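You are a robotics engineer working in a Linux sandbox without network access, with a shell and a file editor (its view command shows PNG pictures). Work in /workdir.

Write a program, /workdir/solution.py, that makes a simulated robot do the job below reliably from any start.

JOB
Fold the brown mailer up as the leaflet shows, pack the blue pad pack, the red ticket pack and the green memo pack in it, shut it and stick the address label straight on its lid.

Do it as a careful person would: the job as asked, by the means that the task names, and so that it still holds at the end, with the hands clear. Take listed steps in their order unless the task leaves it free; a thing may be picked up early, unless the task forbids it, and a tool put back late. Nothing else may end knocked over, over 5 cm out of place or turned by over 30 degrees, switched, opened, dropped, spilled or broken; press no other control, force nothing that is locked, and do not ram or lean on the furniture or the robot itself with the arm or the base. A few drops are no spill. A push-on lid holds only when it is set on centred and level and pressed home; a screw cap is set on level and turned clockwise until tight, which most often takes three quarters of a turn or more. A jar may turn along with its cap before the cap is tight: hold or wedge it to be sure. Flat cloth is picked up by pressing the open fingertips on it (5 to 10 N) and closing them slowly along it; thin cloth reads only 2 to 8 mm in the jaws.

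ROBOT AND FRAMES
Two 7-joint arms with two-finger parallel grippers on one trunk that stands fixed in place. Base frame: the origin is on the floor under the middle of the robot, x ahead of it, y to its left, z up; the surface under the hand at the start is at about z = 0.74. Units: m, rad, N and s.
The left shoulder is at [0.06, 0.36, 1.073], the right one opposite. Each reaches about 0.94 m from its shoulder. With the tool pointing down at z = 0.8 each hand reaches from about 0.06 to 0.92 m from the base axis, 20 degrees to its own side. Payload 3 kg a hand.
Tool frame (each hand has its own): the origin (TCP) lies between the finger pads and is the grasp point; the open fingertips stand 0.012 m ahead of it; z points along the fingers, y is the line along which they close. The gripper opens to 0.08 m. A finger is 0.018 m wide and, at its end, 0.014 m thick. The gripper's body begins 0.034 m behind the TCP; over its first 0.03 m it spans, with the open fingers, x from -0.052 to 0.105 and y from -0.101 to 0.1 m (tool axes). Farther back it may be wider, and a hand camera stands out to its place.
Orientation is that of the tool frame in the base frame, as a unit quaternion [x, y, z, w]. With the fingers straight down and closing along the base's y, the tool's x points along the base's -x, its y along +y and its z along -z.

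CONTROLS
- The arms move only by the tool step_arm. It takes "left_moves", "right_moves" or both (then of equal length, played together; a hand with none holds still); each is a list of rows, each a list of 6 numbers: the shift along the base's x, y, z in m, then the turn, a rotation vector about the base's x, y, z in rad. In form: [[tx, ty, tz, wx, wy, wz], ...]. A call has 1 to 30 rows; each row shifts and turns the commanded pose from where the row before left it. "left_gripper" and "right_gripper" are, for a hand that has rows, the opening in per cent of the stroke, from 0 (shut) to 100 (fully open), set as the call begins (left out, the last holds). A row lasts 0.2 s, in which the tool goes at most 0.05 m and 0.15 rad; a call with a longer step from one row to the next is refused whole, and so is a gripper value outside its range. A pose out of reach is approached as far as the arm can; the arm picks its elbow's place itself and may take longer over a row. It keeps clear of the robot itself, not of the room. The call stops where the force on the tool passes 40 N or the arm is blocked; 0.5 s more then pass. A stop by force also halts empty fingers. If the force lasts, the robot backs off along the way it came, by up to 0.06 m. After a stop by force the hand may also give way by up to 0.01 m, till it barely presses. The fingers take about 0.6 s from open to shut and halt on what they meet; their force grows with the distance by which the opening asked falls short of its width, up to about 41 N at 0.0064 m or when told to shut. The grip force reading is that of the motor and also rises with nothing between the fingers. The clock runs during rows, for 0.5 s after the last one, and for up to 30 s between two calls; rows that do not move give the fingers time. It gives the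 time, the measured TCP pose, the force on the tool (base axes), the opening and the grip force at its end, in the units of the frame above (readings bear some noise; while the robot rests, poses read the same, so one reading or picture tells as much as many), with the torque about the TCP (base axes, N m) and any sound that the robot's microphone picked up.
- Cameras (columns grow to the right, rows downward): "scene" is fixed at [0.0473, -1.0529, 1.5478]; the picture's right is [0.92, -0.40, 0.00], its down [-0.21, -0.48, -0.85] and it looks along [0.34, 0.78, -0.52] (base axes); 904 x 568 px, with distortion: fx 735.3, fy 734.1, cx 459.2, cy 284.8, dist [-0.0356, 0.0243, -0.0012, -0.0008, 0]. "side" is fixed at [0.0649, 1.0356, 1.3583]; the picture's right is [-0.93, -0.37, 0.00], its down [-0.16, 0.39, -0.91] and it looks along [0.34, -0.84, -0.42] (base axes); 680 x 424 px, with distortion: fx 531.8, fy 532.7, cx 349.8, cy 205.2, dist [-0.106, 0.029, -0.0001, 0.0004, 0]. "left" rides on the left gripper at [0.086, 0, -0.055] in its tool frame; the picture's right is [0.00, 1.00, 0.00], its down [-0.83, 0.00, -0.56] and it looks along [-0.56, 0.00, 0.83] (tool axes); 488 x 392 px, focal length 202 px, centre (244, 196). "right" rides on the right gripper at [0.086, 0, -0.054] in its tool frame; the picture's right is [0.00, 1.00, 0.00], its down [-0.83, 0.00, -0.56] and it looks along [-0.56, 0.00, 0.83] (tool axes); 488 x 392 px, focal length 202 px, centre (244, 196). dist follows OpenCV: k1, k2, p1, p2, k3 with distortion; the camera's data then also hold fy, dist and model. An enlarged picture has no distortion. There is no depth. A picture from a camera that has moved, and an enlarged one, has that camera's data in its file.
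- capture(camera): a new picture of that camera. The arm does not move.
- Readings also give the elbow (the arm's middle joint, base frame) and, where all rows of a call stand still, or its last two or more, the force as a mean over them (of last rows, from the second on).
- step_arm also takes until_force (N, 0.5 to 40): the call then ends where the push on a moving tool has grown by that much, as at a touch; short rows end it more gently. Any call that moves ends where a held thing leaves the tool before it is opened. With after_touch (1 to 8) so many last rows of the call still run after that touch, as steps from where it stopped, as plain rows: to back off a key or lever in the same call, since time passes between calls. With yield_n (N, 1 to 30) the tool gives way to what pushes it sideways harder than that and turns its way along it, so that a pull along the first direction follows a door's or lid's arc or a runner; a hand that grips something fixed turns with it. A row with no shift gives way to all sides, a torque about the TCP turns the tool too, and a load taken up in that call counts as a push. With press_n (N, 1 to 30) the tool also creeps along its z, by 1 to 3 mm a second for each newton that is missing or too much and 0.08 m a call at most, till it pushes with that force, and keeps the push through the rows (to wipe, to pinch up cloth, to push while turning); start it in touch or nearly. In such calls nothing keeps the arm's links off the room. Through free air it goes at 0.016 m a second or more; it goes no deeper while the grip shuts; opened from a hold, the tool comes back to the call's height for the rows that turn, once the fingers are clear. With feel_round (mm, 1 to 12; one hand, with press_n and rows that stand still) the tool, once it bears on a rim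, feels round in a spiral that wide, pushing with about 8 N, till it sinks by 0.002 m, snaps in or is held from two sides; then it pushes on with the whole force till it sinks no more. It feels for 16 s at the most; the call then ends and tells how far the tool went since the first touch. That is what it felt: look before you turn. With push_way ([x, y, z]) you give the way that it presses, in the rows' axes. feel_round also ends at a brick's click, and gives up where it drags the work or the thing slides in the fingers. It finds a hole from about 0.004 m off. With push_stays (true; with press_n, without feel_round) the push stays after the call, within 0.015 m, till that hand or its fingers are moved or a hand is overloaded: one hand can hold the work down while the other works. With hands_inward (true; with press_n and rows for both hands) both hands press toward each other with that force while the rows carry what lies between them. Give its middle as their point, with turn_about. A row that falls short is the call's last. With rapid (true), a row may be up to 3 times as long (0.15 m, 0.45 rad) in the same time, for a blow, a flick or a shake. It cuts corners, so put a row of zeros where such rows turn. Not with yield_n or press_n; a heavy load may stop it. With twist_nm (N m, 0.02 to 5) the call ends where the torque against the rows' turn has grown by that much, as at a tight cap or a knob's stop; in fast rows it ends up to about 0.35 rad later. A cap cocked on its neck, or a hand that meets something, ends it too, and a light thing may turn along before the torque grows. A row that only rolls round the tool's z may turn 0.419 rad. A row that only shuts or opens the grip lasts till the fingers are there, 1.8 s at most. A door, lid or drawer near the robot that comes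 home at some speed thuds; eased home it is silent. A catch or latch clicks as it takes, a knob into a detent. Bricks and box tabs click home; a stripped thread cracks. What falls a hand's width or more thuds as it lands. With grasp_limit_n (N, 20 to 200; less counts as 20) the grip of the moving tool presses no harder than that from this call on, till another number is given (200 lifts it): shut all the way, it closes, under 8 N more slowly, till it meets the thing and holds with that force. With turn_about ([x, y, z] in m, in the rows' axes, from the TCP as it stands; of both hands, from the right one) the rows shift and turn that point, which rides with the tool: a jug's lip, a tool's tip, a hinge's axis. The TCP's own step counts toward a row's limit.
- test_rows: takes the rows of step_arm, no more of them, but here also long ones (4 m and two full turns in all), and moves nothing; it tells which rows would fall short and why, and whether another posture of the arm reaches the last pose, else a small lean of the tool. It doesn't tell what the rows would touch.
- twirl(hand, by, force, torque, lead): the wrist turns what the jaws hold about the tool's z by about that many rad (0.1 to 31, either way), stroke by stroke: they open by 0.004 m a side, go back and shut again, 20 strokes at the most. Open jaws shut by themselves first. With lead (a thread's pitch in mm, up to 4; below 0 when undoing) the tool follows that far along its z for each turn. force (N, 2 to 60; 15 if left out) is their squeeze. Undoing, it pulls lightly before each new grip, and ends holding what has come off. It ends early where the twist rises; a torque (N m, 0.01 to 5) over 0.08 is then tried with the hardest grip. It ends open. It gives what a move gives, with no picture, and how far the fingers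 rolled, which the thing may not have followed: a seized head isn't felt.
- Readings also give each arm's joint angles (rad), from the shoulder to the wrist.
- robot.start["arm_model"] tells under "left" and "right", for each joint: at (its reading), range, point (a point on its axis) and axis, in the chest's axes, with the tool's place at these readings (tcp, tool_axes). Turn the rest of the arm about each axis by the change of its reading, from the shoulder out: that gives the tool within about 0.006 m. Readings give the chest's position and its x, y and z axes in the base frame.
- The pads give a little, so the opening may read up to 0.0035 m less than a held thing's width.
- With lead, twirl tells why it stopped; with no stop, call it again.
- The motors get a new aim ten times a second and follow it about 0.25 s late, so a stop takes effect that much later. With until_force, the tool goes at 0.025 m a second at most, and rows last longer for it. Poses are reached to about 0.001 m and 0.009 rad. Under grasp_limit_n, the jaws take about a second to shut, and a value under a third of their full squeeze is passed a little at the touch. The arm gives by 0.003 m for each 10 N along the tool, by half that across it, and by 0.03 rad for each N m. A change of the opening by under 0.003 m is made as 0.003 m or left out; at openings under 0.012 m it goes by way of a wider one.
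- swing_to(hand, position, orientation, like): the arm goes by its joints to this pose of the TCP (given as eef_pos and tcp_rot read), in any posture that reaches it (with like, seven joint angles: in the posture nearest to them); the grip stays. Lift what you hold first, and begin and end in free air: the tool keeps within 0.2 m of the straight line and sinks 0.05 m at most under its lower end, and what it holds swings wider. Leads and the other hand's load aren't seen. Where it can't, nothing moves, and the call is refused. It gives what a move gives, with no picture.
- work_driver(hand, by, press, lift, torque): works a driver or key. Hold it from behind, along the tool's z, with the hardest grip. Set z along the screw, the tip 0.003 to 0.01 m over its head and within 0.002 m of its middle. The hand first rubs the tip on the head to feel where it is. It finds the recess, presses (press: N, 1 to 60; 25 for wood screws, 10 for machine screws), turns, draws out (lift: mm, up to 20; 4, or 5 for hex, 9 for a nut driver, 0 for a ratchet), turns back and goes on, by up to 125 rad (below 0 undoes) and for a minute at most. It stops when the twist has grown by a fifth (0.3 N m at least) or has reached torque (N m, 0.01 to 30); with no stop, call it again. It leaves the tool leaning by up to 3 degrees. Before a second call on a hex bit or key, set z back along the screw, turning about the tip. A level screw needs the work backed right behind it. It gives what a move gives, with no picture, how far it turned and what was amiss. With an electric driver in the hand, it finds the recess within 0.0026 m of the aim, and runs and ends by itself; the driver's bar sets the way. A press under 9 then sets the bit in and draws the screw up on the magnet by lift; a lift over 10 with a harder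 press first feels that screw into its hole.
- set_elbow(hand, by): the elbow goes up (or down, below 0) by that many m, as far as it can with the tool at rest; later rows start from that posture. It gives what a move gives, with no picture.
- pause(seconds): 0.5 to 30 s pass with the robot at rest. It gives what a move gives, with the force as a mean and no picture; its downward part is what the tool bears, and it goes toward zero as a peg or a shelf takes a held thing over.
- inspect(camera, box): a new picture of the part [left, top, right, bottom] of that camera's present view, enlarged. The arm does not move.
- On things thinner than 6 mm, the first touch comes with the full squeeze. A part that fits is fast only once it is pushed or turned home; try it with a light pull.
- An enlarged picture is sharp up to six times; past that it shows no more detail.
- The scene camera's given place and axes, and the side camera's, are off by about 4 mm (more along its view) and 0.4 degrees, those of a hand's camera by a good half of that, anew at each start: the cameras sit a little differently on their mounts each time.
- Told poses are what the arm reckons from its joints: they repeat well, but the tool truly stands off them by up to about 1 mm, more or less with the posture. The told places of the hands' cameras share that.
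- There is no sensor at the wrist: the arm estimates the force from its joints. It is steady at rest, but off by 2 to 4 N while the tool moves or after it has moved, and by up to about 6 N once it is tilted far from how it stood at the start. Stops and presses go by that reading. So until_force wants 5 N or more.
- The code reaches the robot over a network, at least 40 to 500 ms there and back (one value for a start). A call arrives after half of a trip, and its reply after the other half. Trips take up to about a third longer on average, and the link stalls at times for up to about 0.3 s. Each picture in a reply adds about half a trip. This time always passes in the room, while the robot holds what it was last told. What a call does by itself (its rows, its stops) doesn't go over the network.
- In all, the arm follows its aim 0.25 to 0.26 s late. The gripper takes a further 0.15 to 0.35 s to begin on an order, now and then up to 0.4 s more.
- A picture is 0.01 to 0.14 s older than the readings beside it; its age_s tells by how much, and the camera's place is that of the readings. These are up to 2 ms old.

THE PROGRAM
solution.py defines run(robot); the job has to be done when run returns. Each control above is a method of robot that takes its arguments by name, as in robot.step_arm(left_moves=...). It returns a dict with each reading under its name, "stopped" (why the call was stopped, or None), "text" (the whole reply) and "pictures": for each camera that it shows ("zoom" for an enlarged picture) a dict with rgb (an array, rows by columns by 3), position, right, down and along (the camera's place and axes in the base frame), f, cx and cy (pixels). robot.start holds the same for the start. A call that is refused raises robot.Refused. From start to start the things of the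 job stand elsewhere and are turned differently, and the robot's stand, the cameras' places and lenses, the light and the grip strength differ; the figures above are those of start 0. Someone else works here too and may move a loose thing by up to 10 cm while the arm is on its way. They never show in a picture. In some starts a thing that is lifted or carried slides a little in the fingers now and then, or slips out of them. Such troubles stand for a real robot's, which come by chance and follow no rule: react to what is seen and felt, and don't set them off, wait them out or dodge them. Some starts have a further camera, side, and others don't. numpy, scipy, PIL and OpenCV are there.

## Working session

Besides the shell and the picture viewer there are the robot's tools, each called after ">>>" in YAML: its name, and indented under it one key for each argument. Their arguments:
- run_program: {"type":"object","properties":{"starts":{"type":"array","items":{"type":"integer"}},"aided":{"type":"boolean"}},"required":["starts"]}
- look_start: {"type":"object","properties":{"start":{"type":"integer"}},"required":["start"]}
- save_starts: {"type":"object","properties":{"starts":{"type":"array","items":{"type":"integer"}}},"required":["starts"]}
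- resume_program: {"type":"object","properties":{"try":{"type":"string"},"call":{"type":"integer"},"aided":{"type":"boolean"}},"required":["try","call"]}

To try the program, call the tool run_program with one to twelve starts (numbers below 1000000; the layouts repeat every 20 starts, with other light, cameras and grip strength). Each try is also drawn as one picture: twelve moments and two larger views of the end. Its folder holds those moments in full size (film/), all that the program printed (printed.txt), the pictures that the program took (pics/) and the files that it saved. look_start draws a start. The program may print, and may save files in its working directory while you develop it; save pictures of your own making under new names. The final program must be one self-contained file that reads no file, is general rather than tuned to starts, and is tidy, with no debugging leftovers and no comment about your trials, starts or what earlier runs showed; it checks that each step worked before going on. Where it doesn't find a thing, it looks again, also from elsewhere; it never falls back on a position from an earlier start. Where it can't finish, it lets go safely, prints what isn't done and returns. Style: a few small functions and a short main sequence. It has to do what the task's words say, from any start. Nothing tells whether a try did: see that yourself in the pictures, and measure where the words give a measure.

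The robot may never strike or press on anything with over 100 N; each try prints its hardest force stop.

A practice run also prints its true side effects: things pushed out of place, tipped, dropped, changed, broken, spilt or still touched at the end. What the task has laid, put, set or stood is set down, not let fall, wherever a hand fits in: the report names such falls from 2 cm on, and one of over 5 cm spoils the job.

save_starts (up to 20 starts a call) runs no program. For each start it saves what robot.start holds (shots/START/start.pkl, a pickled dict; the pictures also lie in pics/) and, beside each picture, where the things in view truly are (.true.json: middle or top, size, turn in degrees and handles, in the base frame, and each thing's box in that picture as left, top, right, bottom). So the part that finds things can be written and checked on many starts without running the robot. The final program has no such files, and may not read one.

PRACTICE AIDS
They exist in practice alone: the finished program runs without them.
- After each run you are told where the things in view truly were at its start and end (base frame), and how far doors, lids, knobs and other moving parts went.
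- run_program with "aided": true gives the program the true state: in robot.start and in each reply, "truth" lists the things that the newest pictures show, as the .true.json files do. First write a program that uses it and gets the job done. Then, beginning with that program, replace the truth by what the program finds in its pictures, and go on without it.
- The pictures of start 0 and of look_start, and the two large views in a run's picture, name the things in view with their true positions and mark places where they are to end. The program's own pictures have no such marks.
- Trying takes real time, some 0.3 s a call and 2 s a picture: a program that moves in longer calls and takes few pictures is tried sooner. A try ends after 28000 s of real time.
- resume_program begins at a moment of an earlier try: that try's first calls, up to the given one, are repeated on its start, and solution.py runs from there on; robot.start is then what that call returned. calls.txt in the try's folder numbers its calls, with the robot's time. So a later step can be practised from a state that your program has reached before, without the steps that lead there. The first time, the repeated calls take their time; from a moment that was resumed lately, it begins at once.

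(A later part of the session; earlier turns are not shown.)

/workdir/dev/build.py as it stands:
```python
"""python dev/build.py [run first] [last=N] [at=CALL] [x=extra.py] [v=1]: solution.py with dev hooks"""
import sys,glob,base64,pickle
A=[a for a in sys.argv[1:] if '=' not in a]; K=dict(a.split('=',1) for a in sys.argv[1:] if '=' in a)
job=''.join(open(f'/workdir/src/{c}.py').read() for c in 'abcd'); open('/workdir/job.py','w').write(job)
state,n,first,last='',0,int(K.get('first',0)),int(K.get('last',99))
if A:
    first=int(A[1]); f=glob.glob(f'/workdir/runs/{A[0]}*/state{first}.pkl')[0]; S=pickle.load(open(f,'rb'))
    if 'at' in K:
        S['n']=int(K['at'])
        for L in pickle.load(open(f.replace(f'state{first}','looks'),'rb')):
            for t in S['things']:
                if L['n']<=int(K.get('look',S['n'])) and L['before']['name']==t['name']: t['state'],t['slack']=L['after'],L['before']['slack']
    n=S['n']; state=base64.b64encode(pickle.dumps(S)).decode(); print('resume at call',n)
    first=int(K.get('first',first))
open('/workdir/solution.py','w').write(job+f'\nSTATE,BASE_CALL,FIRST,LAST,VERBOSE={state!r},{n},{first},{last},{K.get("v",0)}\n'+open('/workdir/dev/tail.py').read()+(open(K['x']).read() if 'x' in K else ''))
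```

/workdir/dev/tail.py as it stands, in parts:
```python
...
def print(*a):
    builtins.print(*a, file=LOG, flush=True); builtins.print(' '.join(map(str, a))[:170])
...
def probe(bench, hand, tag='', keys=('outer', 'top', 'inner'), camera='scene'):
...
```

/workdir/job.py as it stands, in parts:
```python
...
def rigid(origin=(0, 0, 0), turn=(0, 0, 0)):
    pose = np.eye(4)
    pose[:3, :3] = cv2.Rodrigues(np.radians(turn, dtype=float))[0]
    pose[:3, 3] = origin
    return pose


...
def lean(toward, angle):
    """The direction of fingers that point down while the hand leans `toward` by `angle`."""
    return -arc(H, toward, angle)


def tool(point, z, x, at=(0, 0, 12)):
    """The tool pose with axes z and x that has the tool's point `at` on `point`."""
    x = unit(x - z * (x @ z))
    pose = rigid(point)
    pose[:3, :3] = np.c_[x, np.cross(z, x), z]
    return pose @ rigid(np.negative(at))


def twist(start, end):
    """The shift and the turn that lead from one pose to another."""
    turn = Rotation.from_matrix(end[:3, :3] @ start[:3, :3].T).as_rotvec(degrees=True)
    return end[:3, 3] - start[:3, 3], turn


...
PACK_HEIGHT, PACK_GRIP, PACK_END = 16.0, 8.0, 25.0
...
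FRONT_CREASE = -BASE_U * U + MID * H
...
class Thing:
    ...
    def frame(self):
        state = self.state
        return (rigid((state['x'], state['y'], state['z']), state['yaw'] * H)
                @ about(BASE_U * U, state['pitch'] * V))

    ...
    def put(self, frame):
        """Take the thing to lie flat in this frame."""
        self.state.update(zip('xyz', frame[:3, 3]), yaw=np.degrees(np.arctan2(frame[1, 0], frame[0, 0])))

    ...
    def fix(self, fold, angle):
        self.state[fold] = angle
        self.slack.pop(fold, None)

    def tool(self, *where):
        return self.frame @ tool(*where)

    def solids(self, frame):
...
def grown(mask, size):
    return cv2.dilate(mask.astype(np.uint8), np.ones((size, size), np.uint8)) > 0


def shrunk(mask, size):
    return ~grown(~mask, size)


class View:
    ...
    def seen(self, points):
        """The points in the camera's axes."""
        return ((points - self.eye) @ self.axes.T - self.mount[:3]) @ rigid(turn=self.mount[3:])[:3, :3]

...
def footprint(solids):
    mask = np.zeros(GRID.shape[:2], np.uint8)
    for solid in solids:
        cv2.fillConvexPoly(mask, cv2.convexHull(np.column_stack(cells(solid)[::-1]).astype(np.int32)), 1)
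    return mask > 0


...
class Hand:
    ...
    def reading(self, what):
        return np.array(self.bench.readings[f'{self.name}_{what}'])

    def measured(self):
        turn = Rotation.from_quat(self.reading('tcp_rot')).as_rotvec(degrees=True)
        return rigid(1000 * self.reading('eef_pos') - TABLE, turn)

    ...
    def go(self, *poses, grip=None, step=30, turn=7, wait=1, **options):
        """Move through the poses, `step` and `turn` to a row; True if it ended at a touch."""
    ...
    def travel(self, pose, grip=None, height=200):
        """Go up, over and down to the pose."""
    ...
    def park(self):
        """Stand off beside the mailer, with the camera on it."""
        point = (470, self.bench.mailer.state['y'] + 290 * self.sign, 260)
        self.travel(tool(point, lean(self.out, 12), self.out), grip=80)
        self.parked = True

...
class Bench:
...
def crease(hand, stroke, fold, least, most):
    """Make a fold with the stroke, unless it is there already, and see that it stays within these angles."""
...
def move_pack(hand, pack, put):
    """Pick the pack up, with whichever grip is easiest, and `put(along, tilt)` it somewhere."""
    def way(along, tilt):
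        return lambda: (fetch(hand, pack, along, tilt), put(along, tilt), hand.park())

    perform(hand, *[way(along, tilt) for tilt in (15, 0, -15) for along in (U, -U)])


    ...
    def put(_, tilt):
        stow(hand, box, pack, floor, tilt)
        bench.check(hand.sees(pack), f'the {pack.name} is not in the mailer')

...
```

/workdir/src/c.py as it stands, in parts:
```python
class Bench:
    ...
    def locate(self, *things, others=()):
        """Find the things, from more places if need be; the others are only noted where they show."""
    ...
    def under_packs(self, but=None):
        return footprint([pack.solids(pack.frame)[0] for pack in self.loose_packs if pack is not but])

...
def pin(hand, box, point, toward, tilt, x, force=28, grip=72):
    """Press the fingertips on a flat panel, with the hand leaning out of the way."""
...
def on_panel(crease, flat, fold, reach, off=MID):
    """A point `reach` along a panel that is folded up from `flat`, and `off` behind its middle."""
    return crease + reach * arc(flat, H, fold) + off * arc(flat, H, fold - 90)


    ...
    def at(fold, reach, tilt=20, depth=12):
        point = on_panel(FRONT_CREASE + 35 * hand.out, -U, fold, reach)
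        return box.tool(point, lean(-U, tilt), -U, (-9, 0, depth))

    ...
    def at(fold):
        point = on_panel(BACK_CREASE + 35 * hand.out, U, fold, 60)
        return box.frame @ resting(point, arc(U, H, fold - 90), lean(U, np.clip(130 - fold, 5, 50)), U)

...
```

View /workdir/pics/a.png

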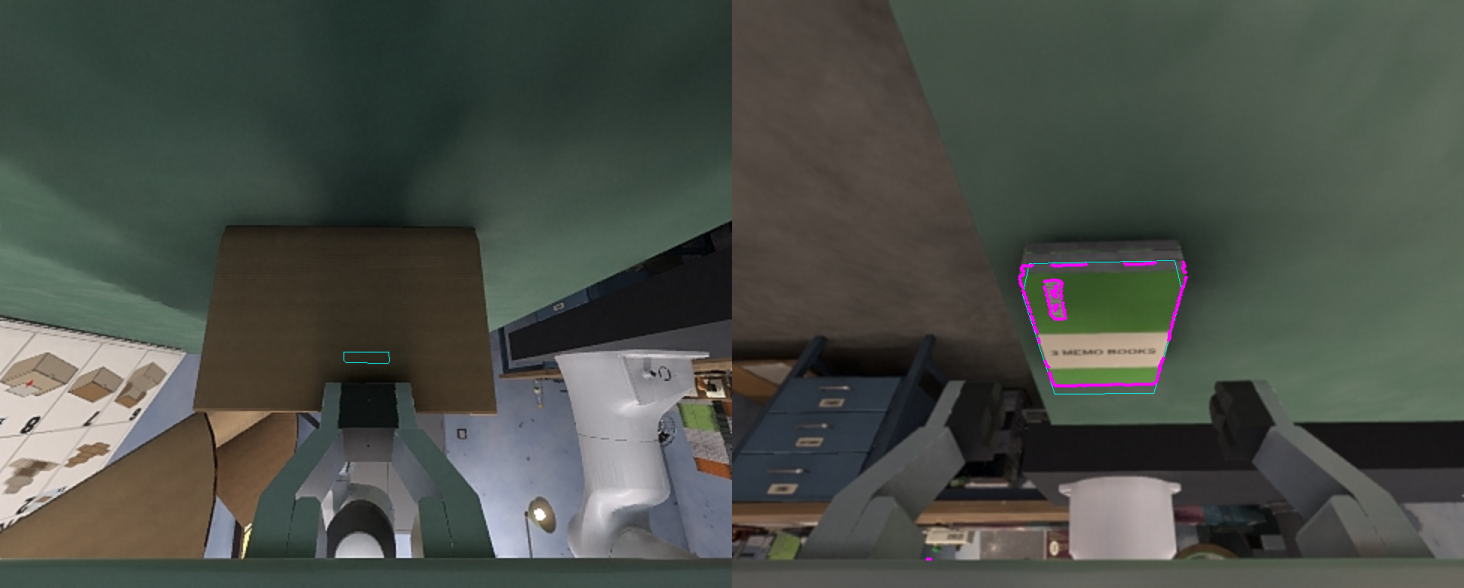

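```bash
cd /workdir; export OMP_NUM_THREADS=1 OPENBLAS_NUM_THREADS=1
python dev/relook.py 079 078 077 c=blue,red,green e=5 q=.6 s=.3 | cut -c1-110
python - <<'E'
import sys; sys.path.insert(0,'dev'); from sub import sub
sub('a','''        inside, outside = self.masks[thing.colour], self.masks['table']
        if thing.colour == 'white':
            outside = grown(outside | self.masks['dark'] | self.masks['brown'], 5) & ~inside
        near = grown(inside, {'white': 1, 'brown': 7}.get(thing.colour, 25))
        pixels = np.argwhere(~outside & grown(outside, 3) & near)[:, ::-1].astype(float)
''','''        inside, outside, border = self.masks[thing.colour], self.masks['table'], 7
        if thing.colour == 'white':
            outside, border = grown(outside | self.masks['dark'] | self.masks['brown'], 5) & ~inside, 1
        elif thing.colour != 'brown':
            grey_side = PACK_HEIGHT * self.focus / max(self.seen(thing.frame[:3, 3])[2], 100)
            outside, border = grown(shrunk(outside, 11), 11), max(25, int(grey_side) * 2 + 1)
        pixels = np.argwhere(~outside & grown(outside, 3) & grown(inside, border))[:, ::-1].astype(float)
''')
E
python dev/build.py >/dev/null; echo; python dev/relook.py 079 078 077 c=blue,red,green e=5 q=.6 s=.3 | cut -c1-110
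```

```text
s/079_start1 #8 blue q0.00 s0.00 err[-540. -322.  -11.] tilt0/0 
s/079_start1 #8 red q0.00 s0.00 err[-585. -219.  -14.] tilt0/0 
s/079_start1 #8 green q0.00 s0.00 err[-340. -358.  -65.] tilt0/0 
s/079_start1 #39 red q0.00 s0.00 err[  -4. -140.   -7.] tilt0/0 
s/079_start1 #42 red q0.00 s0.00 err[  -4. -140.   -7.] tilt0/0 
s/079_start1 #45 red q0.00 s0.00 err[  -4. -140.   -7.] tilt0/0 
s/079_start1 #47 red q0.00 s0.00 err[  -4. -140.   -7.] tilt0/0 
s/079_start1 #50 red q0.00 s0.00 err[  -4. -140.   -7.] tilt0/0 
s/079_start1 #53 red q0.00 s0.00 err[  -4. -140.   -7.] tilt0/0 
s/079_start1 #55 red q0.00 s0.00 err[  -4. -140.   -7.] tilt0/0 
s/079_start1 #58 red q0.00 s0.00 err[  -4. -140.   -7.] tilt0/0 
s/079_start1 #61 red q0.00 s0.00 err[  -4. -140.   -7.] tilt0/0 
/079_start20 #8 blue q0.00 s0.00 err[-436. -201.   83.] tilt0/0 
/079_start20 #8 red q0.00 s0.00 err[-604. -192.  -84.] tilt0/0 
/079_start20 #8 green q0.00 s0.00 err[-326. -205.  -75.] tilt0/0 
/079_start20 #28 red q0.61 s-0.96 err[56.8 -4.3 -2.8] tilt0/0 
/079_start20 #45 green q0.73 s0.42 err[ 6.3 14.   0.2] tilt0/0 
/079_start20 #48 green q0.60 s0.33 err[ 5.2  8.1 -0.6] tilt0/0 
/079_start20 #51 green q0.60 s0.38 err[ 5.8 12.4  0.1] tilt0/0 
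/079_start29 #8 blue q0.00 s0.00 err[-679. -350.   32.] tilt0/0 
/079_start29 #8 red q0.00 s0.00 err[-698. -238.   -9.] tilt0/0 
/079_start29 #8 green q0.00 s0.00 err[-413. -321.   57.] tilt0/0 
/079_start29 #30 green q0.59 s0.46 err[ 1.  -5.7 -0.4] tilt0/0 
/079_start29 #243 blue q0.84 s0.29 err[-4.2 -0.7  0.2] tilt0/0 
/079_start29 #243 green q0.70 s0.12 err[-2.8  9.4  1.3] tilt0/0 
/079_start29 #314 red q0.95 s0.71 err[-5.2 -0.8  1. ] tilt0/0 
/079_start29 #338 red q0.94 s0.71 err[-5.  -1.5  0.9] tilt0/0 
/079_start29 #338 green q0.80 s0.29 err[2.4 7.4 5.4] tilt0/0 
/079_start29 #395 blue q1.00 s0.21 err[-4.5 -0.9  0.3] tilt0/0 
/079_start29 #399 blue q0.61 s0.00 err[ 44.2  12.2 -85.2] tilt0/0 
/079_start29 #414 red q1.00 s0.71 err[-5.5 -1.7  0.8] tilt0/0 
/079_start29 #433 green q0.00 s0.00 err[-3.1 -2.7  0. ] tilt0/0 
/079_start29 #439 green q0.50 s0.42 err[-11.5  -1.2   0.1] tilt0/0 
/079_start29 #442 green q0.00 s0.00 err[-1.7 -1.5 -1.3] tilt0/0 
/079_start29 #448 green q0.53 s0.42 err[-12.   -1.3   0.2] tilt0/0 
/079_start29 #451 green q0.00 s0.00 err[-1.7 -0.3  0.3] tilt0/0 
/079_start29 #457 green q0.54 s0.42 err[-11.8  -1.5   0.3] tilt0/0 
/079_start29 #460 green q0.00 s0.00 err[-1.3 -0.6  0.5] tilt0/0 
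/079_start29 #466 green q0.56 s0.42 err[-12.1  -1.2   0.1] tilt0/0 
/079_start29 #474 green q0.75 s0.25 err[-4.4  7.9  0.4] tilt0/0 
/079_start29 #496 green q0.00 s0.00 err[-12.1  -1.2   0.1] tilt0/0 
/079_start29 #503 green q0.55 s0.42 err[-12.   -1.4   0. ] tilt0/0 
/079_start29 #506 green q0.58 s0.33 err[-10.4  -1.1   0.1] tilt0/0 
/079_start37 #8 blue q0.00 s0.00 err[-481. -238.   83.] tilt0/0 
/079_start37 #8 red q0.00 s0.00 err[-626. -241.  -41.] tilt0/0 
/079_start37 #8 green q0.00 s0.00 err[-359. -246.  -53.] tilt0/0 
/079_start37 #55 green q0.84 s0.29 err[-1.1  1.7 -0.1] tilt0/0 
/079_start37 #60 green q0.86 s0.21 err[-0.7  1.3 -0. ] tilt0/0 
blue 39 q/s 10% [0.49, 0.0] err 90% [155.3   0. ]
green 55 q/s 10% [0.0, 0.0] err 90% [12.3  0. ]
red 47 q/s 10% [0.0, 0.0] err 90% [140.   0.]

s/079_start1 #8 blue q0.00 s0.00 err[-540. -322.  -11.] tilt0/0 
s/079_start1 #8 red q0.00 s0.00 err[-585. -219.  -14.] tilt0/0 
s/079_start1 #8 green q0.00 s0.00 err[-340. -358.  -65.] tilt0/0 
s/079_start1 #39 red q0.00 s0.00 err[  -4. -140.   -7.] tilt0/0 
s/079_start1 #42 red q0.00 s0.00 err[  -4. -140.   -7.] tilt0/0 
s/079_start1 #45 red q0.00 s0.00 err[  -4. -140.   -7.] tilt0/0 
s/079_start1 #47 red q0.00 s0.00 err[  -4. -140.   -7.] tilt0/0 
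s/079_start1 #50 red q0.00 s0.00 err[  -4. -140.   -7.] tilt0/0 
s/079_start1 #53 red q0.00 s0.00 err[  -4. -140.   -7.] tilt0/0 
s/079_start1 #55 red q0.00 s0.00 err[  -4. -140.   -7.] tilt0/0 
s/079_start1 #58 red q0.00 s0.00 err[  -4. -140.   -7.] tilt0/0 
s/079_start1 #61 red q0.00 s0.00 err[  -4. -140.   -7.] tilt0/0 
/079_start20 #8 blue q0.00 s0.00 err[-436. -201.   83.] tilt0/0 
/079_start20 #8 red q0.00 s0.00 err[-604. -192.  -84.] tilt0/0 
/079_start20 #8 green q0.00 s0.00 err[-326. -205.  -75.] tilt0/0 
/079_start20 #28 red q0.50 s-0.96 err[57.1 -1.2 -2.9] tilt0/0 
/079_start29 #8 blue q0.00 s0.00 err[-679. -350.   32.] tilt0/0 
/079_start29 #8 red q0.00 s0.00 err[-698. -238.   -9.] tilt0/0 
/079_start29 #8 green q0.00 s0.00 err[-413. -321.   57.] tilt0/0 
/079_start29 #243 blue q0.97 s0.29 err[-4.1 -0.9  0.2] tilt0/0 
/079_start29 #243 red q0.98 s0.71 err[-5.  -1.5  0.9] tilt0/0 
/079_start29 #243 green q0.74 s0.12 err[-2.8  6.7  0.3] tilt0/0 
/079_start29 #314 red q0.95 s0.71 err[-5.3 -0.8  0.9] tilt0/0 
/079_start29 #338 red q0.95 s0.71 err[-5.  -1.5  0.9] tilt0/0 
/079_start29 #338 green q0.81 s0.25 err[-0.4  6.9  3.9] tilt0/0 
/079_start29 #395 blue q1.00 s0.21 err[-4.5 -0.9  0.3] tilt0/0 
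/079_start29 #399 blue q0.42 s0.00 err[ 43.7  12.3 -83.9] tilt0/0 
/079_start29 #414 red q1.00 s0.71 err[-5.5 -1.6  0.8] tilt0/0 
/079_start29 #433 green q0.00 s0.00 err[-3.1 -2.7  0. ] tilt0/0 
/079_start29 #442 green q0.00 s0.00 err[-1.7 -1.5 -1.3] tilt0/0 
/079_start29 #451 green q0.00 s0.00 err[-1.7 -0.3  0.3] tilt0/0 
/079_start29 #460 green q0.00 s0.00 err[-1.3 -0.6  0.5] tilt0/0 
/079_start29 #474 green q0.77 s0.25 err[-4.5  8.1 -0.8] tilt0/0 
/079_start29 #496 green q0.00 s0.00 err[-12.1  -1.2   0.1] tilt0/0 
/079_start37 #8 blue q0.00 s0.00 err[-481. -238.   83.] tilt0/0 
/079_start37 #8 red q0.00 s0.00 err[-626. -241.  -41.] tilt0/0 
/079_start37 #8 green q0.00 s0.00 err[-359. -246.  -53.] tilt0/0 
/079_start37 #55 green q0.85 s0.29 err[-1.3  1.6 -0. ] tilt0/0 
/079_start37 #60 green q0.82 s0.21 err[-0.9  1.3  0. ] tilt0/0 
blue 39 q/s 10% [0.34, 0.0] err 90% [154.3   0. ]
green 55 q/s 10% [0.0, 0.0] err 90% [7.6 0. ]
red 47 q/s 10% [0.0, 0.0] err 90% [140.   0.]
```

```bash
cd /workdir; python - <<'E'
import sys; sys.path.insert(0,'dev'); from sub import sub
sub('c','''                                     (others, 24, 5), (~self.table, 20, 0.05), (~self.table, 10, 50)):''','''                                     (others, 24, 5), (mailer, 12, 5), (~self.table, 20, 0.05), (~self.table, 10, 50)):''')
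sub('c','''        others = self.under_packs(but=pack)
''','''        others, mailer = self.under_packs(but=pack), footprint(self.mailer.solids(self.mailer.frame))
''')
sub('c','''    hand.travel(at(20, 90, 14, 2), 0)
    hand.go(at(0, 84, 14, 2), at(0, 74, 14, 2), step=10, wait=0)
    hand.go(at(0, 69, 14, 2), step=1)
    hand.go(*[at(fold, 69, 14 + fold / 4, 2) for fold in range(4, 40, 5)], step=4)
    hand.go(*[at(fold, 68, 24, 2) for fold in range(45, 76, 6)], step=8)
    hand.go(*[at(fold, 58) for fold in (*range(85, 136, 10), 143)], step=6, wait=50)
''','''    hand.travel(at(20, 90, 14, 2), 0)
    hand.go(at(0, 84, 14, 2), at(0, 76, 14, 2), step=10)
    hand.go(at(0, 66, 14, 2), step=1, wait=0, until_force=6)
    if not hand.bench.rehearsing:
        felt = twist(at(0, 69.5, 14, 2), hand.aim)[0] * (1, 1, 0)
        box.put(rigid(np.clip(felt, -3, 3)) @ box.frame)
    hand.go(*[at(fold, 69.5, 14 + fold / 4, 2) for fold in range(4, 40, 5)], step=4)
    hand.go(*[at(fold, 68, 24, 2) for fold in range(45, 76, 6)], step=8)
    hand.go(*[at(fold, 58, 23) for fold in (*range(85, 136, 10), 143)], step=6, wait=50)
''')
sub('d','''        pin(holder, box, 45 * U + 15 * holder.out, U, 36, -U)
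        hand.park()
        bench.locate(box)
''','''        hand.park()
        pin(holder, box, 33 * U + 15 * holder.out, U, 42, -U, force=26)
''')
sub('d','''        crease(hand, fold_wing, f'{hand.name} wing', 84, 110)
''','''        crease(hand, fold_wing, f'{hand.name} wing', 66, 130)
        box.fix(f'{hand.name} wing', 98)
''')
sub('d','''    bench.locate(box, pack)
    move_pack(hand, pack, put)''','''    bench.locate(box, others=[pack])
    move_pack(hand, pack, put)''')
E
python dev/build.py 079_start20 2 last=3; cat runs/079_start20/log.txt | sed -n 1,60p | cut -c1-150 | tail -25
```

```text
resume at call 61
 #108 225s locate_all blue [734.3 231.2  -0.7] q0.99 s0.62 err[ 0.3 -2.8 -0.7]
 #108 225s locate_all red [540.3 263.   -0.3] q0.95 s0.75 err[ 0.3 -2.  -0.3]
 #108 225s locate_all green [326.1 220.6  67.4] q0.68 s0.54 err[ 1.1 -1.4 -0.6]
  place [349.9  10.5 -22.2]
 #112 233s pin brown [347.8  -1.5 -22.2] q0.82 s0.79 err[ 0.8 -2.5 -0.2] 
 #118 242s work brown [347.5  -3.4 -22.1] q0.83 s0.79 err[-0.5 -4.4 -0.1] 
   #125 fold_front_wall right F [-31.5   6.9  17. ]
   #126 fold_front_wall right F [-30.7   6.9  16.5]
   #127 fold_front_wall right F [-30.6   6.9  16.4]
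   #128 fold_front_wall stopped in row 10 (left hand): the force on the tool passed its limit at 40 N (the reading []
raise the front wall: right hand: stopped in row 10 (left hand): the force on the tool passed its limit at 40 N (the readings are from after the stop)
 #136 296s locate_all brown [354.3  -4.1 -21.5] q0.91 s0.96 err[-0.7 -0.1 -0.5] tilt12 front=48/29 back=0/12
 #136 296s locate_all blue [734.5 230.9  -0.5] q0.99 s0.62 err[ 0.5 -3.1 -0.5]
 #136 296s locate_all red [540.3 262.8   0. ] q0.94 s0.79 err[ 0.3 -2.2  0. ]
 #136 296s locate_all green [326.1 220.1  67.1] q0.90 s0.58 err[ 1.1 -1.9 -0.9]
  place [360.3  15.9 -21.5]
 #140 303s drag brown [354.   -4.  -21.3] q0.91 s0.82 err[-1.  -0.  -0.3] tilt12 front=48/29 back=0/12
 #148 318s drag brown [359.7   8.4 -21.9] q0.90 s0.96 err[-0.3  0.4  0.1] tilt13 front=47/29 back=0/13
  place [357.7   8.4 -21.9]
 #152 325s pin brown [359.3   9.6 -21.7] q0.75 s0.79 err[-0.7  1.6  0.3] tilt13 front=48/29 back=0/13
 #158 334s work brown NOT FOUND [359.3   9.6 -21.7] q0.31 s0.61 err[0.3 0.6 0.3] front=48/29 back=0/14
 #161 345s work brown [358.8   8.  -21.8] q0.62 s0.73 err[-0.2  0.   0.2] back=0/14
   #168 fold_front_wall right F [-27.2   6.7  18.1]
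   #169 fold_front_wall right F [-26.5   6.6  17.5]
   #170 fold_front_wall right F [-26.3   6.7  17.3]
```

```bash
cd /workdir; sed -n 118,130p runs/079_start20/calls.txt; grep -n "==" runs/079_start20/log.txt | head; cat runs/079_start20/printed.txt | head -20 | cut -c1-200
```

```text
118 242.5 s capture
119 244.0 s swing_to
120 249.7 s step_arm
121 251.9 s step_arm
122 253.8 s step_arm
123 258.0 s step_arm
124 260.2 s step_arm
125 266.9 s step_arm
126 273.7 s step_arm
127 275.3 s step_arm
128 278.0 s step_arm
129 280.4 s step_arm
130 282.8 s step_arm
1:== 0 find the things #0 0s cpu 0
6:== 1 make room #8 15s cpu 11
19:== 2 raise the front wall #61 131s cpu 19
   #100 fold_front_wall stopped in row 6 (left hand): the force on the tool passed its limit at 40 N (the readings []
raise the front wall: right hand: stopped in row 6 (left hand): the force on the tool passed its limit at 40 N (the readings are from after the stop); the commanded pose 
   #128 fold_front_wall stopped in row 10 (left hand): the force on the tool passed its limit at 40 N (the reading []
raise the front wall: right hand: stopped in row 10 (left hand): the force on the tool passed its limit at 40 N (the readings are from after the stop); the commanded pose
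 #158 334s work brown NOT FOUND [359.3   9.6 -21.7] q0.31 s0.61 err[0.3 0.6 0.3] front=48/29 back=0/14
 #174 386s crease brown NOT FOUND [358.8   8.  -21.8] q0.37 s0.70 err[-6.2  2.  -0.8] front=82/30 back=0/13
raise the front wall: the fold "front" stands at 34 degrees
NOT DONE
```

>>> resume_program:
  try: "079_start20"
  call: 61
  aided: true

```text
start 20: the program ran to its end; ended at 289 s after 67 calls; force stops 1, the hardest at 40 N; side effects: none; picture: runs/080_start20/film.png
truly, at the start (base frame, m): brown mailer middle [0.364, -0.102, 0.741], turned -110.0 degrees; blue pad pack middle [0.436, 0.201, 0.748], turned 97.0 degrees; brown mailer inside top [0.367, -0.104, 0.743], turned -110.0 degrees; red ticket pack middle [0.604, 0.192, 0.748], turned 84.0 degrees; green memo pack middle [0.326, 0.205, 0.748], turned 75.0 degrees; address label middle [0.532, -0.34, 0.816], turned -80.0 degrees; label feeder middle [0.584, -0.33, 0.777], turned -80.0 degrees; brown mailer right lid wing middle [0.492, -0.253, 0.741], turned to 0.0 degrees (shut 90.0, open 0.0); brown mailer right back ear middle [0.409, -0.228, 0.741], turned to 0.0 degrees (shut 90.0, open 0.0); brown mailer lid middle [0.526, -0.161, 0.741], turned to -0.0 degrees (shut 90.0, open 0.0); brown mailer back wall middle [0.446, -0.132, 0.741], turned to -0.0 degrees (shut 90.0, open 0.0); brown mailer tuck flap middle [0.603, -0.188, 0.741], turned to -0.0 degrees (shut 90.0, open 0.0); brown mailer right outer wall middle [0.323, -0.214, 0.741], turned to -0.0 degrees (shut 90.0, open 0.0); brown mailer right wall top middle [0.31, -0.251, 0.741], turned to -0.0 degrees (shut 90.0, open 0.0); brown mailer right inner wall middle [0.297, -0.286, 0.741], turned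 to -0.0 degrees (shut 90.0, open 0.0); brown mailer left lid wing middle [0.558, -0.068, 0.741], turned to 0.0 degrees (shut 90.0, open 0.0)
truly, at the end (base frame, m): brown mailer middle [0.349, -0.007, 0.742], turned -111.0 degrees; blue pad pack middle [0.734, 0.234, 0.748], turned 180.0 degrees; brown mailer inside top [0.352, -0.008, 0.743], turned -111.0 degrees; red ticket pack middle [0.54, 0.265, 0.748], turned 0.0 degrees; green memo pack middle [0.325, 0.222, 0.748], turned 68.0 degrees; address label middle [0.532, -0.34, 0.816], turned -80.0 degrees; label feeder middle [0.584, -0.33, 0.777], turned -80.0 degrees; brown mailer left inner wall middle [0.42, 0.176, 0.742], turned to -0.0 degrees (shut 90.0, open 0.0); brown mailer right lid wing middle [0.473, -0.16, 0.742], turned to 0.0 degrees (shut 90.0, open 0.0); brown mailer left wall top middle [0.406, 0.14, 0.742], turned to 0.0 degrees (shut 90.0, open 0.0); brown mailer left front ear middle [0.334, 0.109, 0.775], turned to -0.7 degrees (shut 90.0, open 0.0); brown mailer right back ear middle [0.391, -0.134, 0.742], turned to 0.0 degrees (shut 90.0, open 0.0); brown mailer left outer wall middle [0.392, 0.104, 0.742], turned to 0.0 degrees (shut 90.0, open 0.0); brown mailer left back ear middle [0.466, 0.058, 0.742], turned to 0.0 degrees (shut 90.0, open 0.0); brown mailer right inner wall middle [0.278, -0.189, 0.742], turned to -0.0 degrees (shut 90.0, open 0.0); brown mailer right wall top middle [0.291, -0.154, 0.742], turned to -0.0 degrees (shut 90.0, open 0.0)
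truly, parts that move: brown mailer right lid wing turns from 90 (shut) to 0 (open) degrees: 0 at the start, 0 to 0 on the way, 0 at the end; brown mailer right back ear turns from 90 (shut) to 0 (open) degrees: 0 at the start, 0 to 0 on the way, 0 at the end; brown mailer lid turns from 90 (shut) to 0 (open) degrees: -0 at the start, -0 to 0.1 on the way, -0 at the end; brown mailer back wall turns from 90 (shut) to 0 (open) degrees: -0 at the start, -0 to -0 on the way, 0 at the end; brown mailer tuck flap turns from 90 (shut) to 0 (open) degrees: -0 at the start, -0 to -0 on the way, 0 at the end; brown mailer right outer wall turns from 90 (shut) to 0 (open) degrees: -0 at the start, -0 to -0 on the way, 0 at the end; brown mailer right wall top turns from 90 (shut) to 0 (open) degrees: -0 at the start, -0 to -0 on the way, -0 at the end; brown mailer right inner wall turns from 90 (shut) to 0 (open) degrees: -0 at the start, -0 to -0 on the way, -0 at the end
   #98 fold_front_wall stopped in row 9 (left hand): the force on the tool passed its limit at 40 N (the readings []
raise the front wall: right hand: stopped in row 9 (left hand): the force on the tool passed its limit at 40 N (the readings are from after the stop); the commanded pose 
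END #128 288s cpu 6
```

```bash
cd /workdir; cat runs/080_start20/log.txt | cut -c1-150 | tail -28; sed -n 90,100p runs/080_start20/calls.txt
```

```text
== 2 raise the front wall #61 132s cpu 0
 #63 132s locate_all brown [ 363.8 -102.9  -20. ] q0.99 s0.98 err[-0.2 -0.9 -0. ] 
 #63 132s locate_all blue [734.8 230.2  -0.8] q1.00 s0.50 err[ 0.8 -3.8 -0.8]
 #63 132s locate_all red [540.5 262.    0.2] q1.00 s0.75 err[ 0.5 -3.   0.2]
 #63 132s locate_all green [326.2 219.8  67.2] q0.96 s0.62 err[ 1.2 -2.2 -0.8]
  place [353.8   7.1 -20. ]
 #66 137s drag brown [ 362.8 -103.7  -19.7] q0.85 s0.73 err[-1.2 -1.7  0.3] 
 #75 158s drag brown [344.1 -26.5 -21.3] q0.99 s0.98 err[ 1.1 -0.5 -0.3] 
  place [346.1   3.5 -21.3]
 #78 164s drag brown [343.  -27.2 -21. ] q0.81 s0.84 err[-0.  -1.2 -0. ] 
 #86 178s drag brown [345.8  -4.8 -21.9] q0.99 s0.98 err[0.8 0.2 0.1] 
  place [343.8   5.2 -21.9]
 #91 188s pin brown [345.2  -7.2 -21.9] q0.81 s0.79 err[ 0.2 -2.2  0.1] 
   #98 fold_front_wall stopped in row 9 (left hand): the force on the tool passed its limit at 40 N (the readings []
raise the front wall: right hand: stopped in row 9 (left hand): the force on the tool passed its limit at 40 N (the readings are from after the stop);
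 #106 225s locate_all brown [347.2  -6.2 -21.8] q0.99 s0.98 err[ 0.2 -0.2  0.2] front=0/0
 #106 225s locate_all blue [734.6 231.2  -0.7] q0.97 s0.62 err[ 0.6 -2.8 -0.7]
 #106 225s locate_all red [540.2 262.5  -0.1] q0.89 s0.71 err[ 0.2 -2.5 -0.1]
 #106 225s locate_all green [325.8 220.5  67.6] q0.74 s0.58 err[ 0.8 -1.5 -0.4]
  place [345.2   3.8 -21.8]
 #111 234s pin brown [346.9  -8.2 -21.7] q0.82 s0.79 err[-0.1 -2.2  0.3] 
 #126 281s crease brown [348.8 -12.2 -21. ] q0.65 s0.79 err[-1.2 -5.2  0. ] front=90/83
END #128 288s cpu 6
90 187.8 s capture
91 188.2 s capture
92 190.1 s step_arm
93 192.1 s step_arm
94 194.7 s step_arm
95 195.9 s swing_to
96 201.7 s step_arm
97 203.7 s step_arm
98 206.3 s step_arm
99 208.7 s step_arm
100 211.0 s step_arm
```

```bash
cd /workdir; cat > dev/e.py <<'E'
def SETUP(bench):
    box, hand, holder = bench.mailer, bench.right, bench.left
    box.state.update(x=345.2, y=-7.2, yaw=-21.9)
    def at(fold, reach, tilt=20, depth=12):
        point = on_panel(FRONT_CREASE + 35 * hand.out, -U, fold, reach)
        return box.tool(point, lean(-U, tilt), -U, (-9, 0, depth))
    R = box.frame[:3, :3]
    def show(tag):
        m = np.linalg.inv(box.frame) @ hand.measured() @ [-9, 0, 2, 1]
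        print(tag, m[:3], hand.reading('force') @ R, holder.reading('force') @ R)
    hand.go(at(0, 73, 14, 2), step=1, wait=3); show(73)
    for r in (72, 71, 70.5, 70, 69.5, 69, 68.5):
        hand.go(at(0, r, 14, 2), step=.2, wait=3); show(r)
    hand.go(at(0, 69.5, 14, 2), step=.2, wait=3); show(r)
    for f in (2, 4, 8, 12, 16, 22, 30):
        hand.go(at(f, 69.5, 14+f/4, 2), step=1, wait=3); show(f); probe(bench, hand, keys=('front',))
E
python dev/build.py 080_start20 2 last=0 at=97 x=dev/e.py
```

```text
resume at call 97
```

>>> resume_program:
  try: "080_start20"
  call: 97
  aided: true

```text
start 20: the program ran to its end; ended at 214 s after 5 calls; force stops 1, the hardest at 40 N; side effects: mailer is still touched; picture: runs/081_start20/film.png
truly, at the start (base frame, m): brown mailer middle [0.364, -0.102, 0.741], turned -110.0 degrees; blue pad pack middle [0.436, 0.201, 0.748], turned 97.0 degrees; brown mailer inside top [0.367, -0.104, 0.743], turned -110.0 degrees; red ticket pack middle [0.604, 0.192, 0.748], turned 84.0 degrees; green memo pack middle [0.326, 0.205, 0.748], turned 75.0 degrees; address label middle [0.532, -0.34, 0.816], turned -80.0 degrees; label feeder middle [0.584, -0.33, 0.777], turned -80.0 degrees; brown mailer right lid wing middle [0.492, -0.253, 0.741], turned to 0.0 degrees (shut 90.0, open 0.0); brown mailer right back ear middle [0.409, -0.228, 0.741], turned to 0.0 degrees (shut 90.0, open 0.0); brown mailer lid middle [0.526, -0.161, 0.741], turned to -0.0 degrees (shut 90.0, open 0.0); brown mailer back wall middle [0.446, -0.132, 0.741], turned to -0.0 degrees (shut 90.0, open 0.0); brown mailer tuck flap middle [0.603, -0.188, 0.741], turned to -0.0 degrees (shut 90.0, open 0.0);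 brown mailer right outer wall middle [0.323, -0.214, 0.741], turned to -0.0 degrees (shut 90.0, open 0.0); brown mailer right wall top middle [0.31, -0.251, 0.741], turned to -0.0 degrees (shut 90.0, open 0.0); brown mailer right inner wall middle [0.297, -0.286, 0.741], turned to -0.0 degrees (shut 90.0, open 0.0); brown mailer left lid wing middle [0.558, -0.068, 0.741], turned to 0.0 degrees (shut 90.0, open 0.0)
truly, at the end (base frame, m): brown mailer middle [0.347, -0.006, 0.741], turned -112.0 degrees; blue pad pack middle [0.734, 0.234, 0.748], turned 180.0 degrees; brown mailer inside top [0.35, -0.007, 0.743], turned -112.0 degrees; red ticket pack middle [0.54, 0.265, 0.748], turned 0.0 degrees; green memo pack middle [0.325, 0.222, 0.748], turned 68.0 degrees; address label middle [0.532, -0.34, 0.816], turned -80.0 degrees; brown mailer back wall middle [0.428, -0.038, 0.741], turned to 0.0 degrees (shut 90.0, open 0.0); brown mailer front wall middle [0.266, 0.026, 0.742], turned to 0.2 degrees (shut 90.0, open 0.0); brown mailer right front ear middle [0.229, -0.07, 0.742], turned to 0.0 degrees (shut 90.0, open 0.0); brown mailer left back ear middle [0.464, 0.058, 0.742], turned to 0.0 degrees (shut 90.0, open 0.0); brown mailer left outer wall middle [0.39, 0.105, 0.742], turned to 0.0 degrees (shut 90.0, open 0.0); brown mailer right back ear middle [0.388, -0.133, 0.742], turned to 0.0 degrees (shut 90.0, open 0.0); brown mailer right outer wall middle [0.303, -0.116, 0.742], turned to 0.0 degrees (shut 90.0, open 0.0); brown mailer lid middle [0.507, -0.069, 0.741], turned to -0.0 degrees (shut 90.0, open 0.0); brown mailer left front ear middle [0.305, 0.121, 0.742], turned to 0.0 degrees (shut 90.0, open 0.0); brown mailer left wall top middle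 [0.405, 0.141, 0.742], turned to 0.0 degrees (shut 90.0, open 0.0)
truly, parts that move: brown mailer right lid wing turns from 90 (shut) to 0 (open) degrees: 0 at the start, 0 to 0 on the way, 0 at the end; brown mailer right back ear turns from 90 (shut) to 0 (open) degrees: 0 at the start, 0 to 0 on the way, 0 at the end; brown mailer lid turns from 90 (shut) to 0 (open) degrees: -0 at the start, -0 to -0 on the way, -0 at the end; brown mailer back wall turns from 90 (shut) to 0 (open) degrees: -0 at the start, -0 to -0 on the way, 0 at the end; brown mailer tuck flap turns from 90 (shut) to 0 (open) degrees: -0 at the start, -0 to -0 on the way, -0 at the end; brown mailer right outer wall turns from 90 (shut) to 0 (open) degrees: -0 at the start, -0 to -0 on the way, 0 at the end; brown mailer right wall top turns from 90 (shut) to 0 (open) degrees: -0 at the start, -0 to -0 on the way, 0 at the end; brown mailer right inner wall turns from 90 (shut) to 0 (open) degrees: -0 at the start, -0 to -0 on the way, -0 at the end
73 [-124.9  -34.8    0.2] [ 0.9 -1.2  1.3] [-4.1  4.3 26.7]
72 [-123.5  -34.8    0.7] [ 1.5 -1.5  1.1] [-3.8  4.3 26.5]
71 [-122.3  -35.1   -0.1] [ 1.8 -1.2  1.2] [-3.8  4.3 26.3]
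70.5 [-122.1  -35.1    0. ] [-0.6 -1.2  0.9] [-3.6  4.  26.2]
   #102 SETUP stopped in row 4 (left hand): the force on the tool passed its limit at 40 N (the readings []
Traceback (most recent call last):
  File "solution.py", line 1750, in run
    SETUP(bench); i = FIRST - 1
    ~~~~~^^^^^^^
  File "solution.py", line 1789, in SETUP
    hand.go(at(0, r, 14, 2), step=.2, wait=3); show(r)
    ~~~~~~~^^^^^^^^^^^^^^^^^^^^^^^^^^^^^^^^^^
  File "solution.py", line 607, in go
    raise Trouble(f'{self.name} hand: {why}')
<run_path>.Trouble: right hand: stopped in row 4 (left hand): the force on the tool passed its limit at 40 N (the readings are from after the stop); the commanded pose is now the measured one
```

```bash
cd /workdir; grep -n -i "yield\|moment\|fric" dev/sim.py | cut -c1-220 | head
```

```text
run042: FULL BOX formed (resume 042 end; box .452,.048 yaw 0). 2nd roll works without holder from the squeeze on
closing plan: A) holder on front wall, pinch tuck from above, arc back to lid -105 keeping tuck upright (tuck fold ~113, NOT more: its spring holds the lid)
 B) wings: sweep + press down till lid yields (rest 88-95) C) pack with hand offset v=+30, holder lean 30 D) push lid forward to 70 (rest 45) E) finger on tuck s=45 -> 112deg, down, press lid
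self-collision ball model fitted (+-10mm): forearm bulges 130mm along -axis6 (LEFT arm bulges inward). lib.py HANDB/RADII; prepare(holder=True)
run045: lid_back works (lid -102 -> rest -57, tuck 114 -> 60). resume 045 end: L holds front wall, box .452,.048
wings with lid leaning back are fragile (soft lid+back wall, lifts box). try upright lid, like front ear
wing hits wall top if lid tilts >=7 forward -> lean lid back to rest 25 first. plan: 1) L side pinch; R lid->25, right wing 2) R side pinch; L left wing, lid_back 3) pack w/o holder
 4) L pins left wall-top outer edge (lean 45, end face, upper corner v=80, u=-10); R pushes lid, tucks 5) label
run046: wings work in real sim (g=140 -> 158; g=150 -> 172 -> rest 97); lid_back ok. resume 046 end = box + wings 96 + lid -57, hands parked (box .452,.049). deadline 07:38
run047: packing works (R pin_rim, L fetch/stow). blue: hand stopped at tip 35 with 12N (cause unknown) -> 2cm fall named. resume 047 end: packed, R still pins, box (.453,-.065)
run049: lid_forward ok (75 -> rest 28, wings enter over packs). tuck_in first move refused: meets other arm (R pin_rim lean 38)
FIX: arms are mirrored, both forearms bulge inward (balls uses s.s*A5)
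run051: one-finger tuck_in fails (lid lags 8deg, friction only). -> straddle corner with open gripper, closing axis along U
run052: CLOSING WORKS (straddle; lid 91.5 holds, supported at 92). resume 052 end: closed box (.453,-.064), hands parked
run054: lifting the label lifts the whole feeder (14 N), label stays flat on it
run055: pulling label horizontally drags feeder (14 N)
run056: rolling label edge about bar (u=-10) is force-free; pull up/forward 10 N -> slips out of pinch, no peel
38:            geoms=''.join(f'<geom name="{n}{i or ""}" type="mesh" mesh="{n}{i or ""}" density="150" friction="{muc}"/>' for i in range(len(parts)))
39:            j=f'<joint name="{n}" axis="{ax[0]} {ax[1]} 0" stiffness="{1.75e-3*L}" damping="{4e-5*L}" armature="2e-4" frictionloss="{.2*M0*1e-3*L}" solimpfriction=".999 .9999 .001" solreffriction=".002 1" range="-150 
48:            hands+=''.join(f'<geom name="{h}.{k}" type="mesh" mesh="{k}" priority="1" friction="{mu*.7}" margin="0" gap=".012"/>' for k in HAND)
52:                hands+=f'<geom name="{h}.tip{c}" type="box" size=".009 .00675 .009" pos="0 {sg*.00675} .003" priority="1" friction="{mu}"/>'
53:                hands+=''.join(f'<geom name="{h}.{k}{c}" type="mesh" mesh="{k}{sg}" priority="1" friction="{mu}"/>' for k in FING)+'</body>'
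59:        if packs: blank+=''.join(f'<body pos="0 0 {T+.0112+.0162*i}"><joint type="free"/><geom name="pack{i}" type="box" size="{w/2000} {l/2000} .008" mass="{packs}" friction=".5"/></body>' for i,(l,w) in enumerate(((
63:<worldbody><geom name="table" type="box" size=".5 .6 .02" pos="{.5+edge/1000} 0 {T-.02}" friction="{mut}"/>{blank}{hands}</worldbody><contact>{ex}</contact>
```

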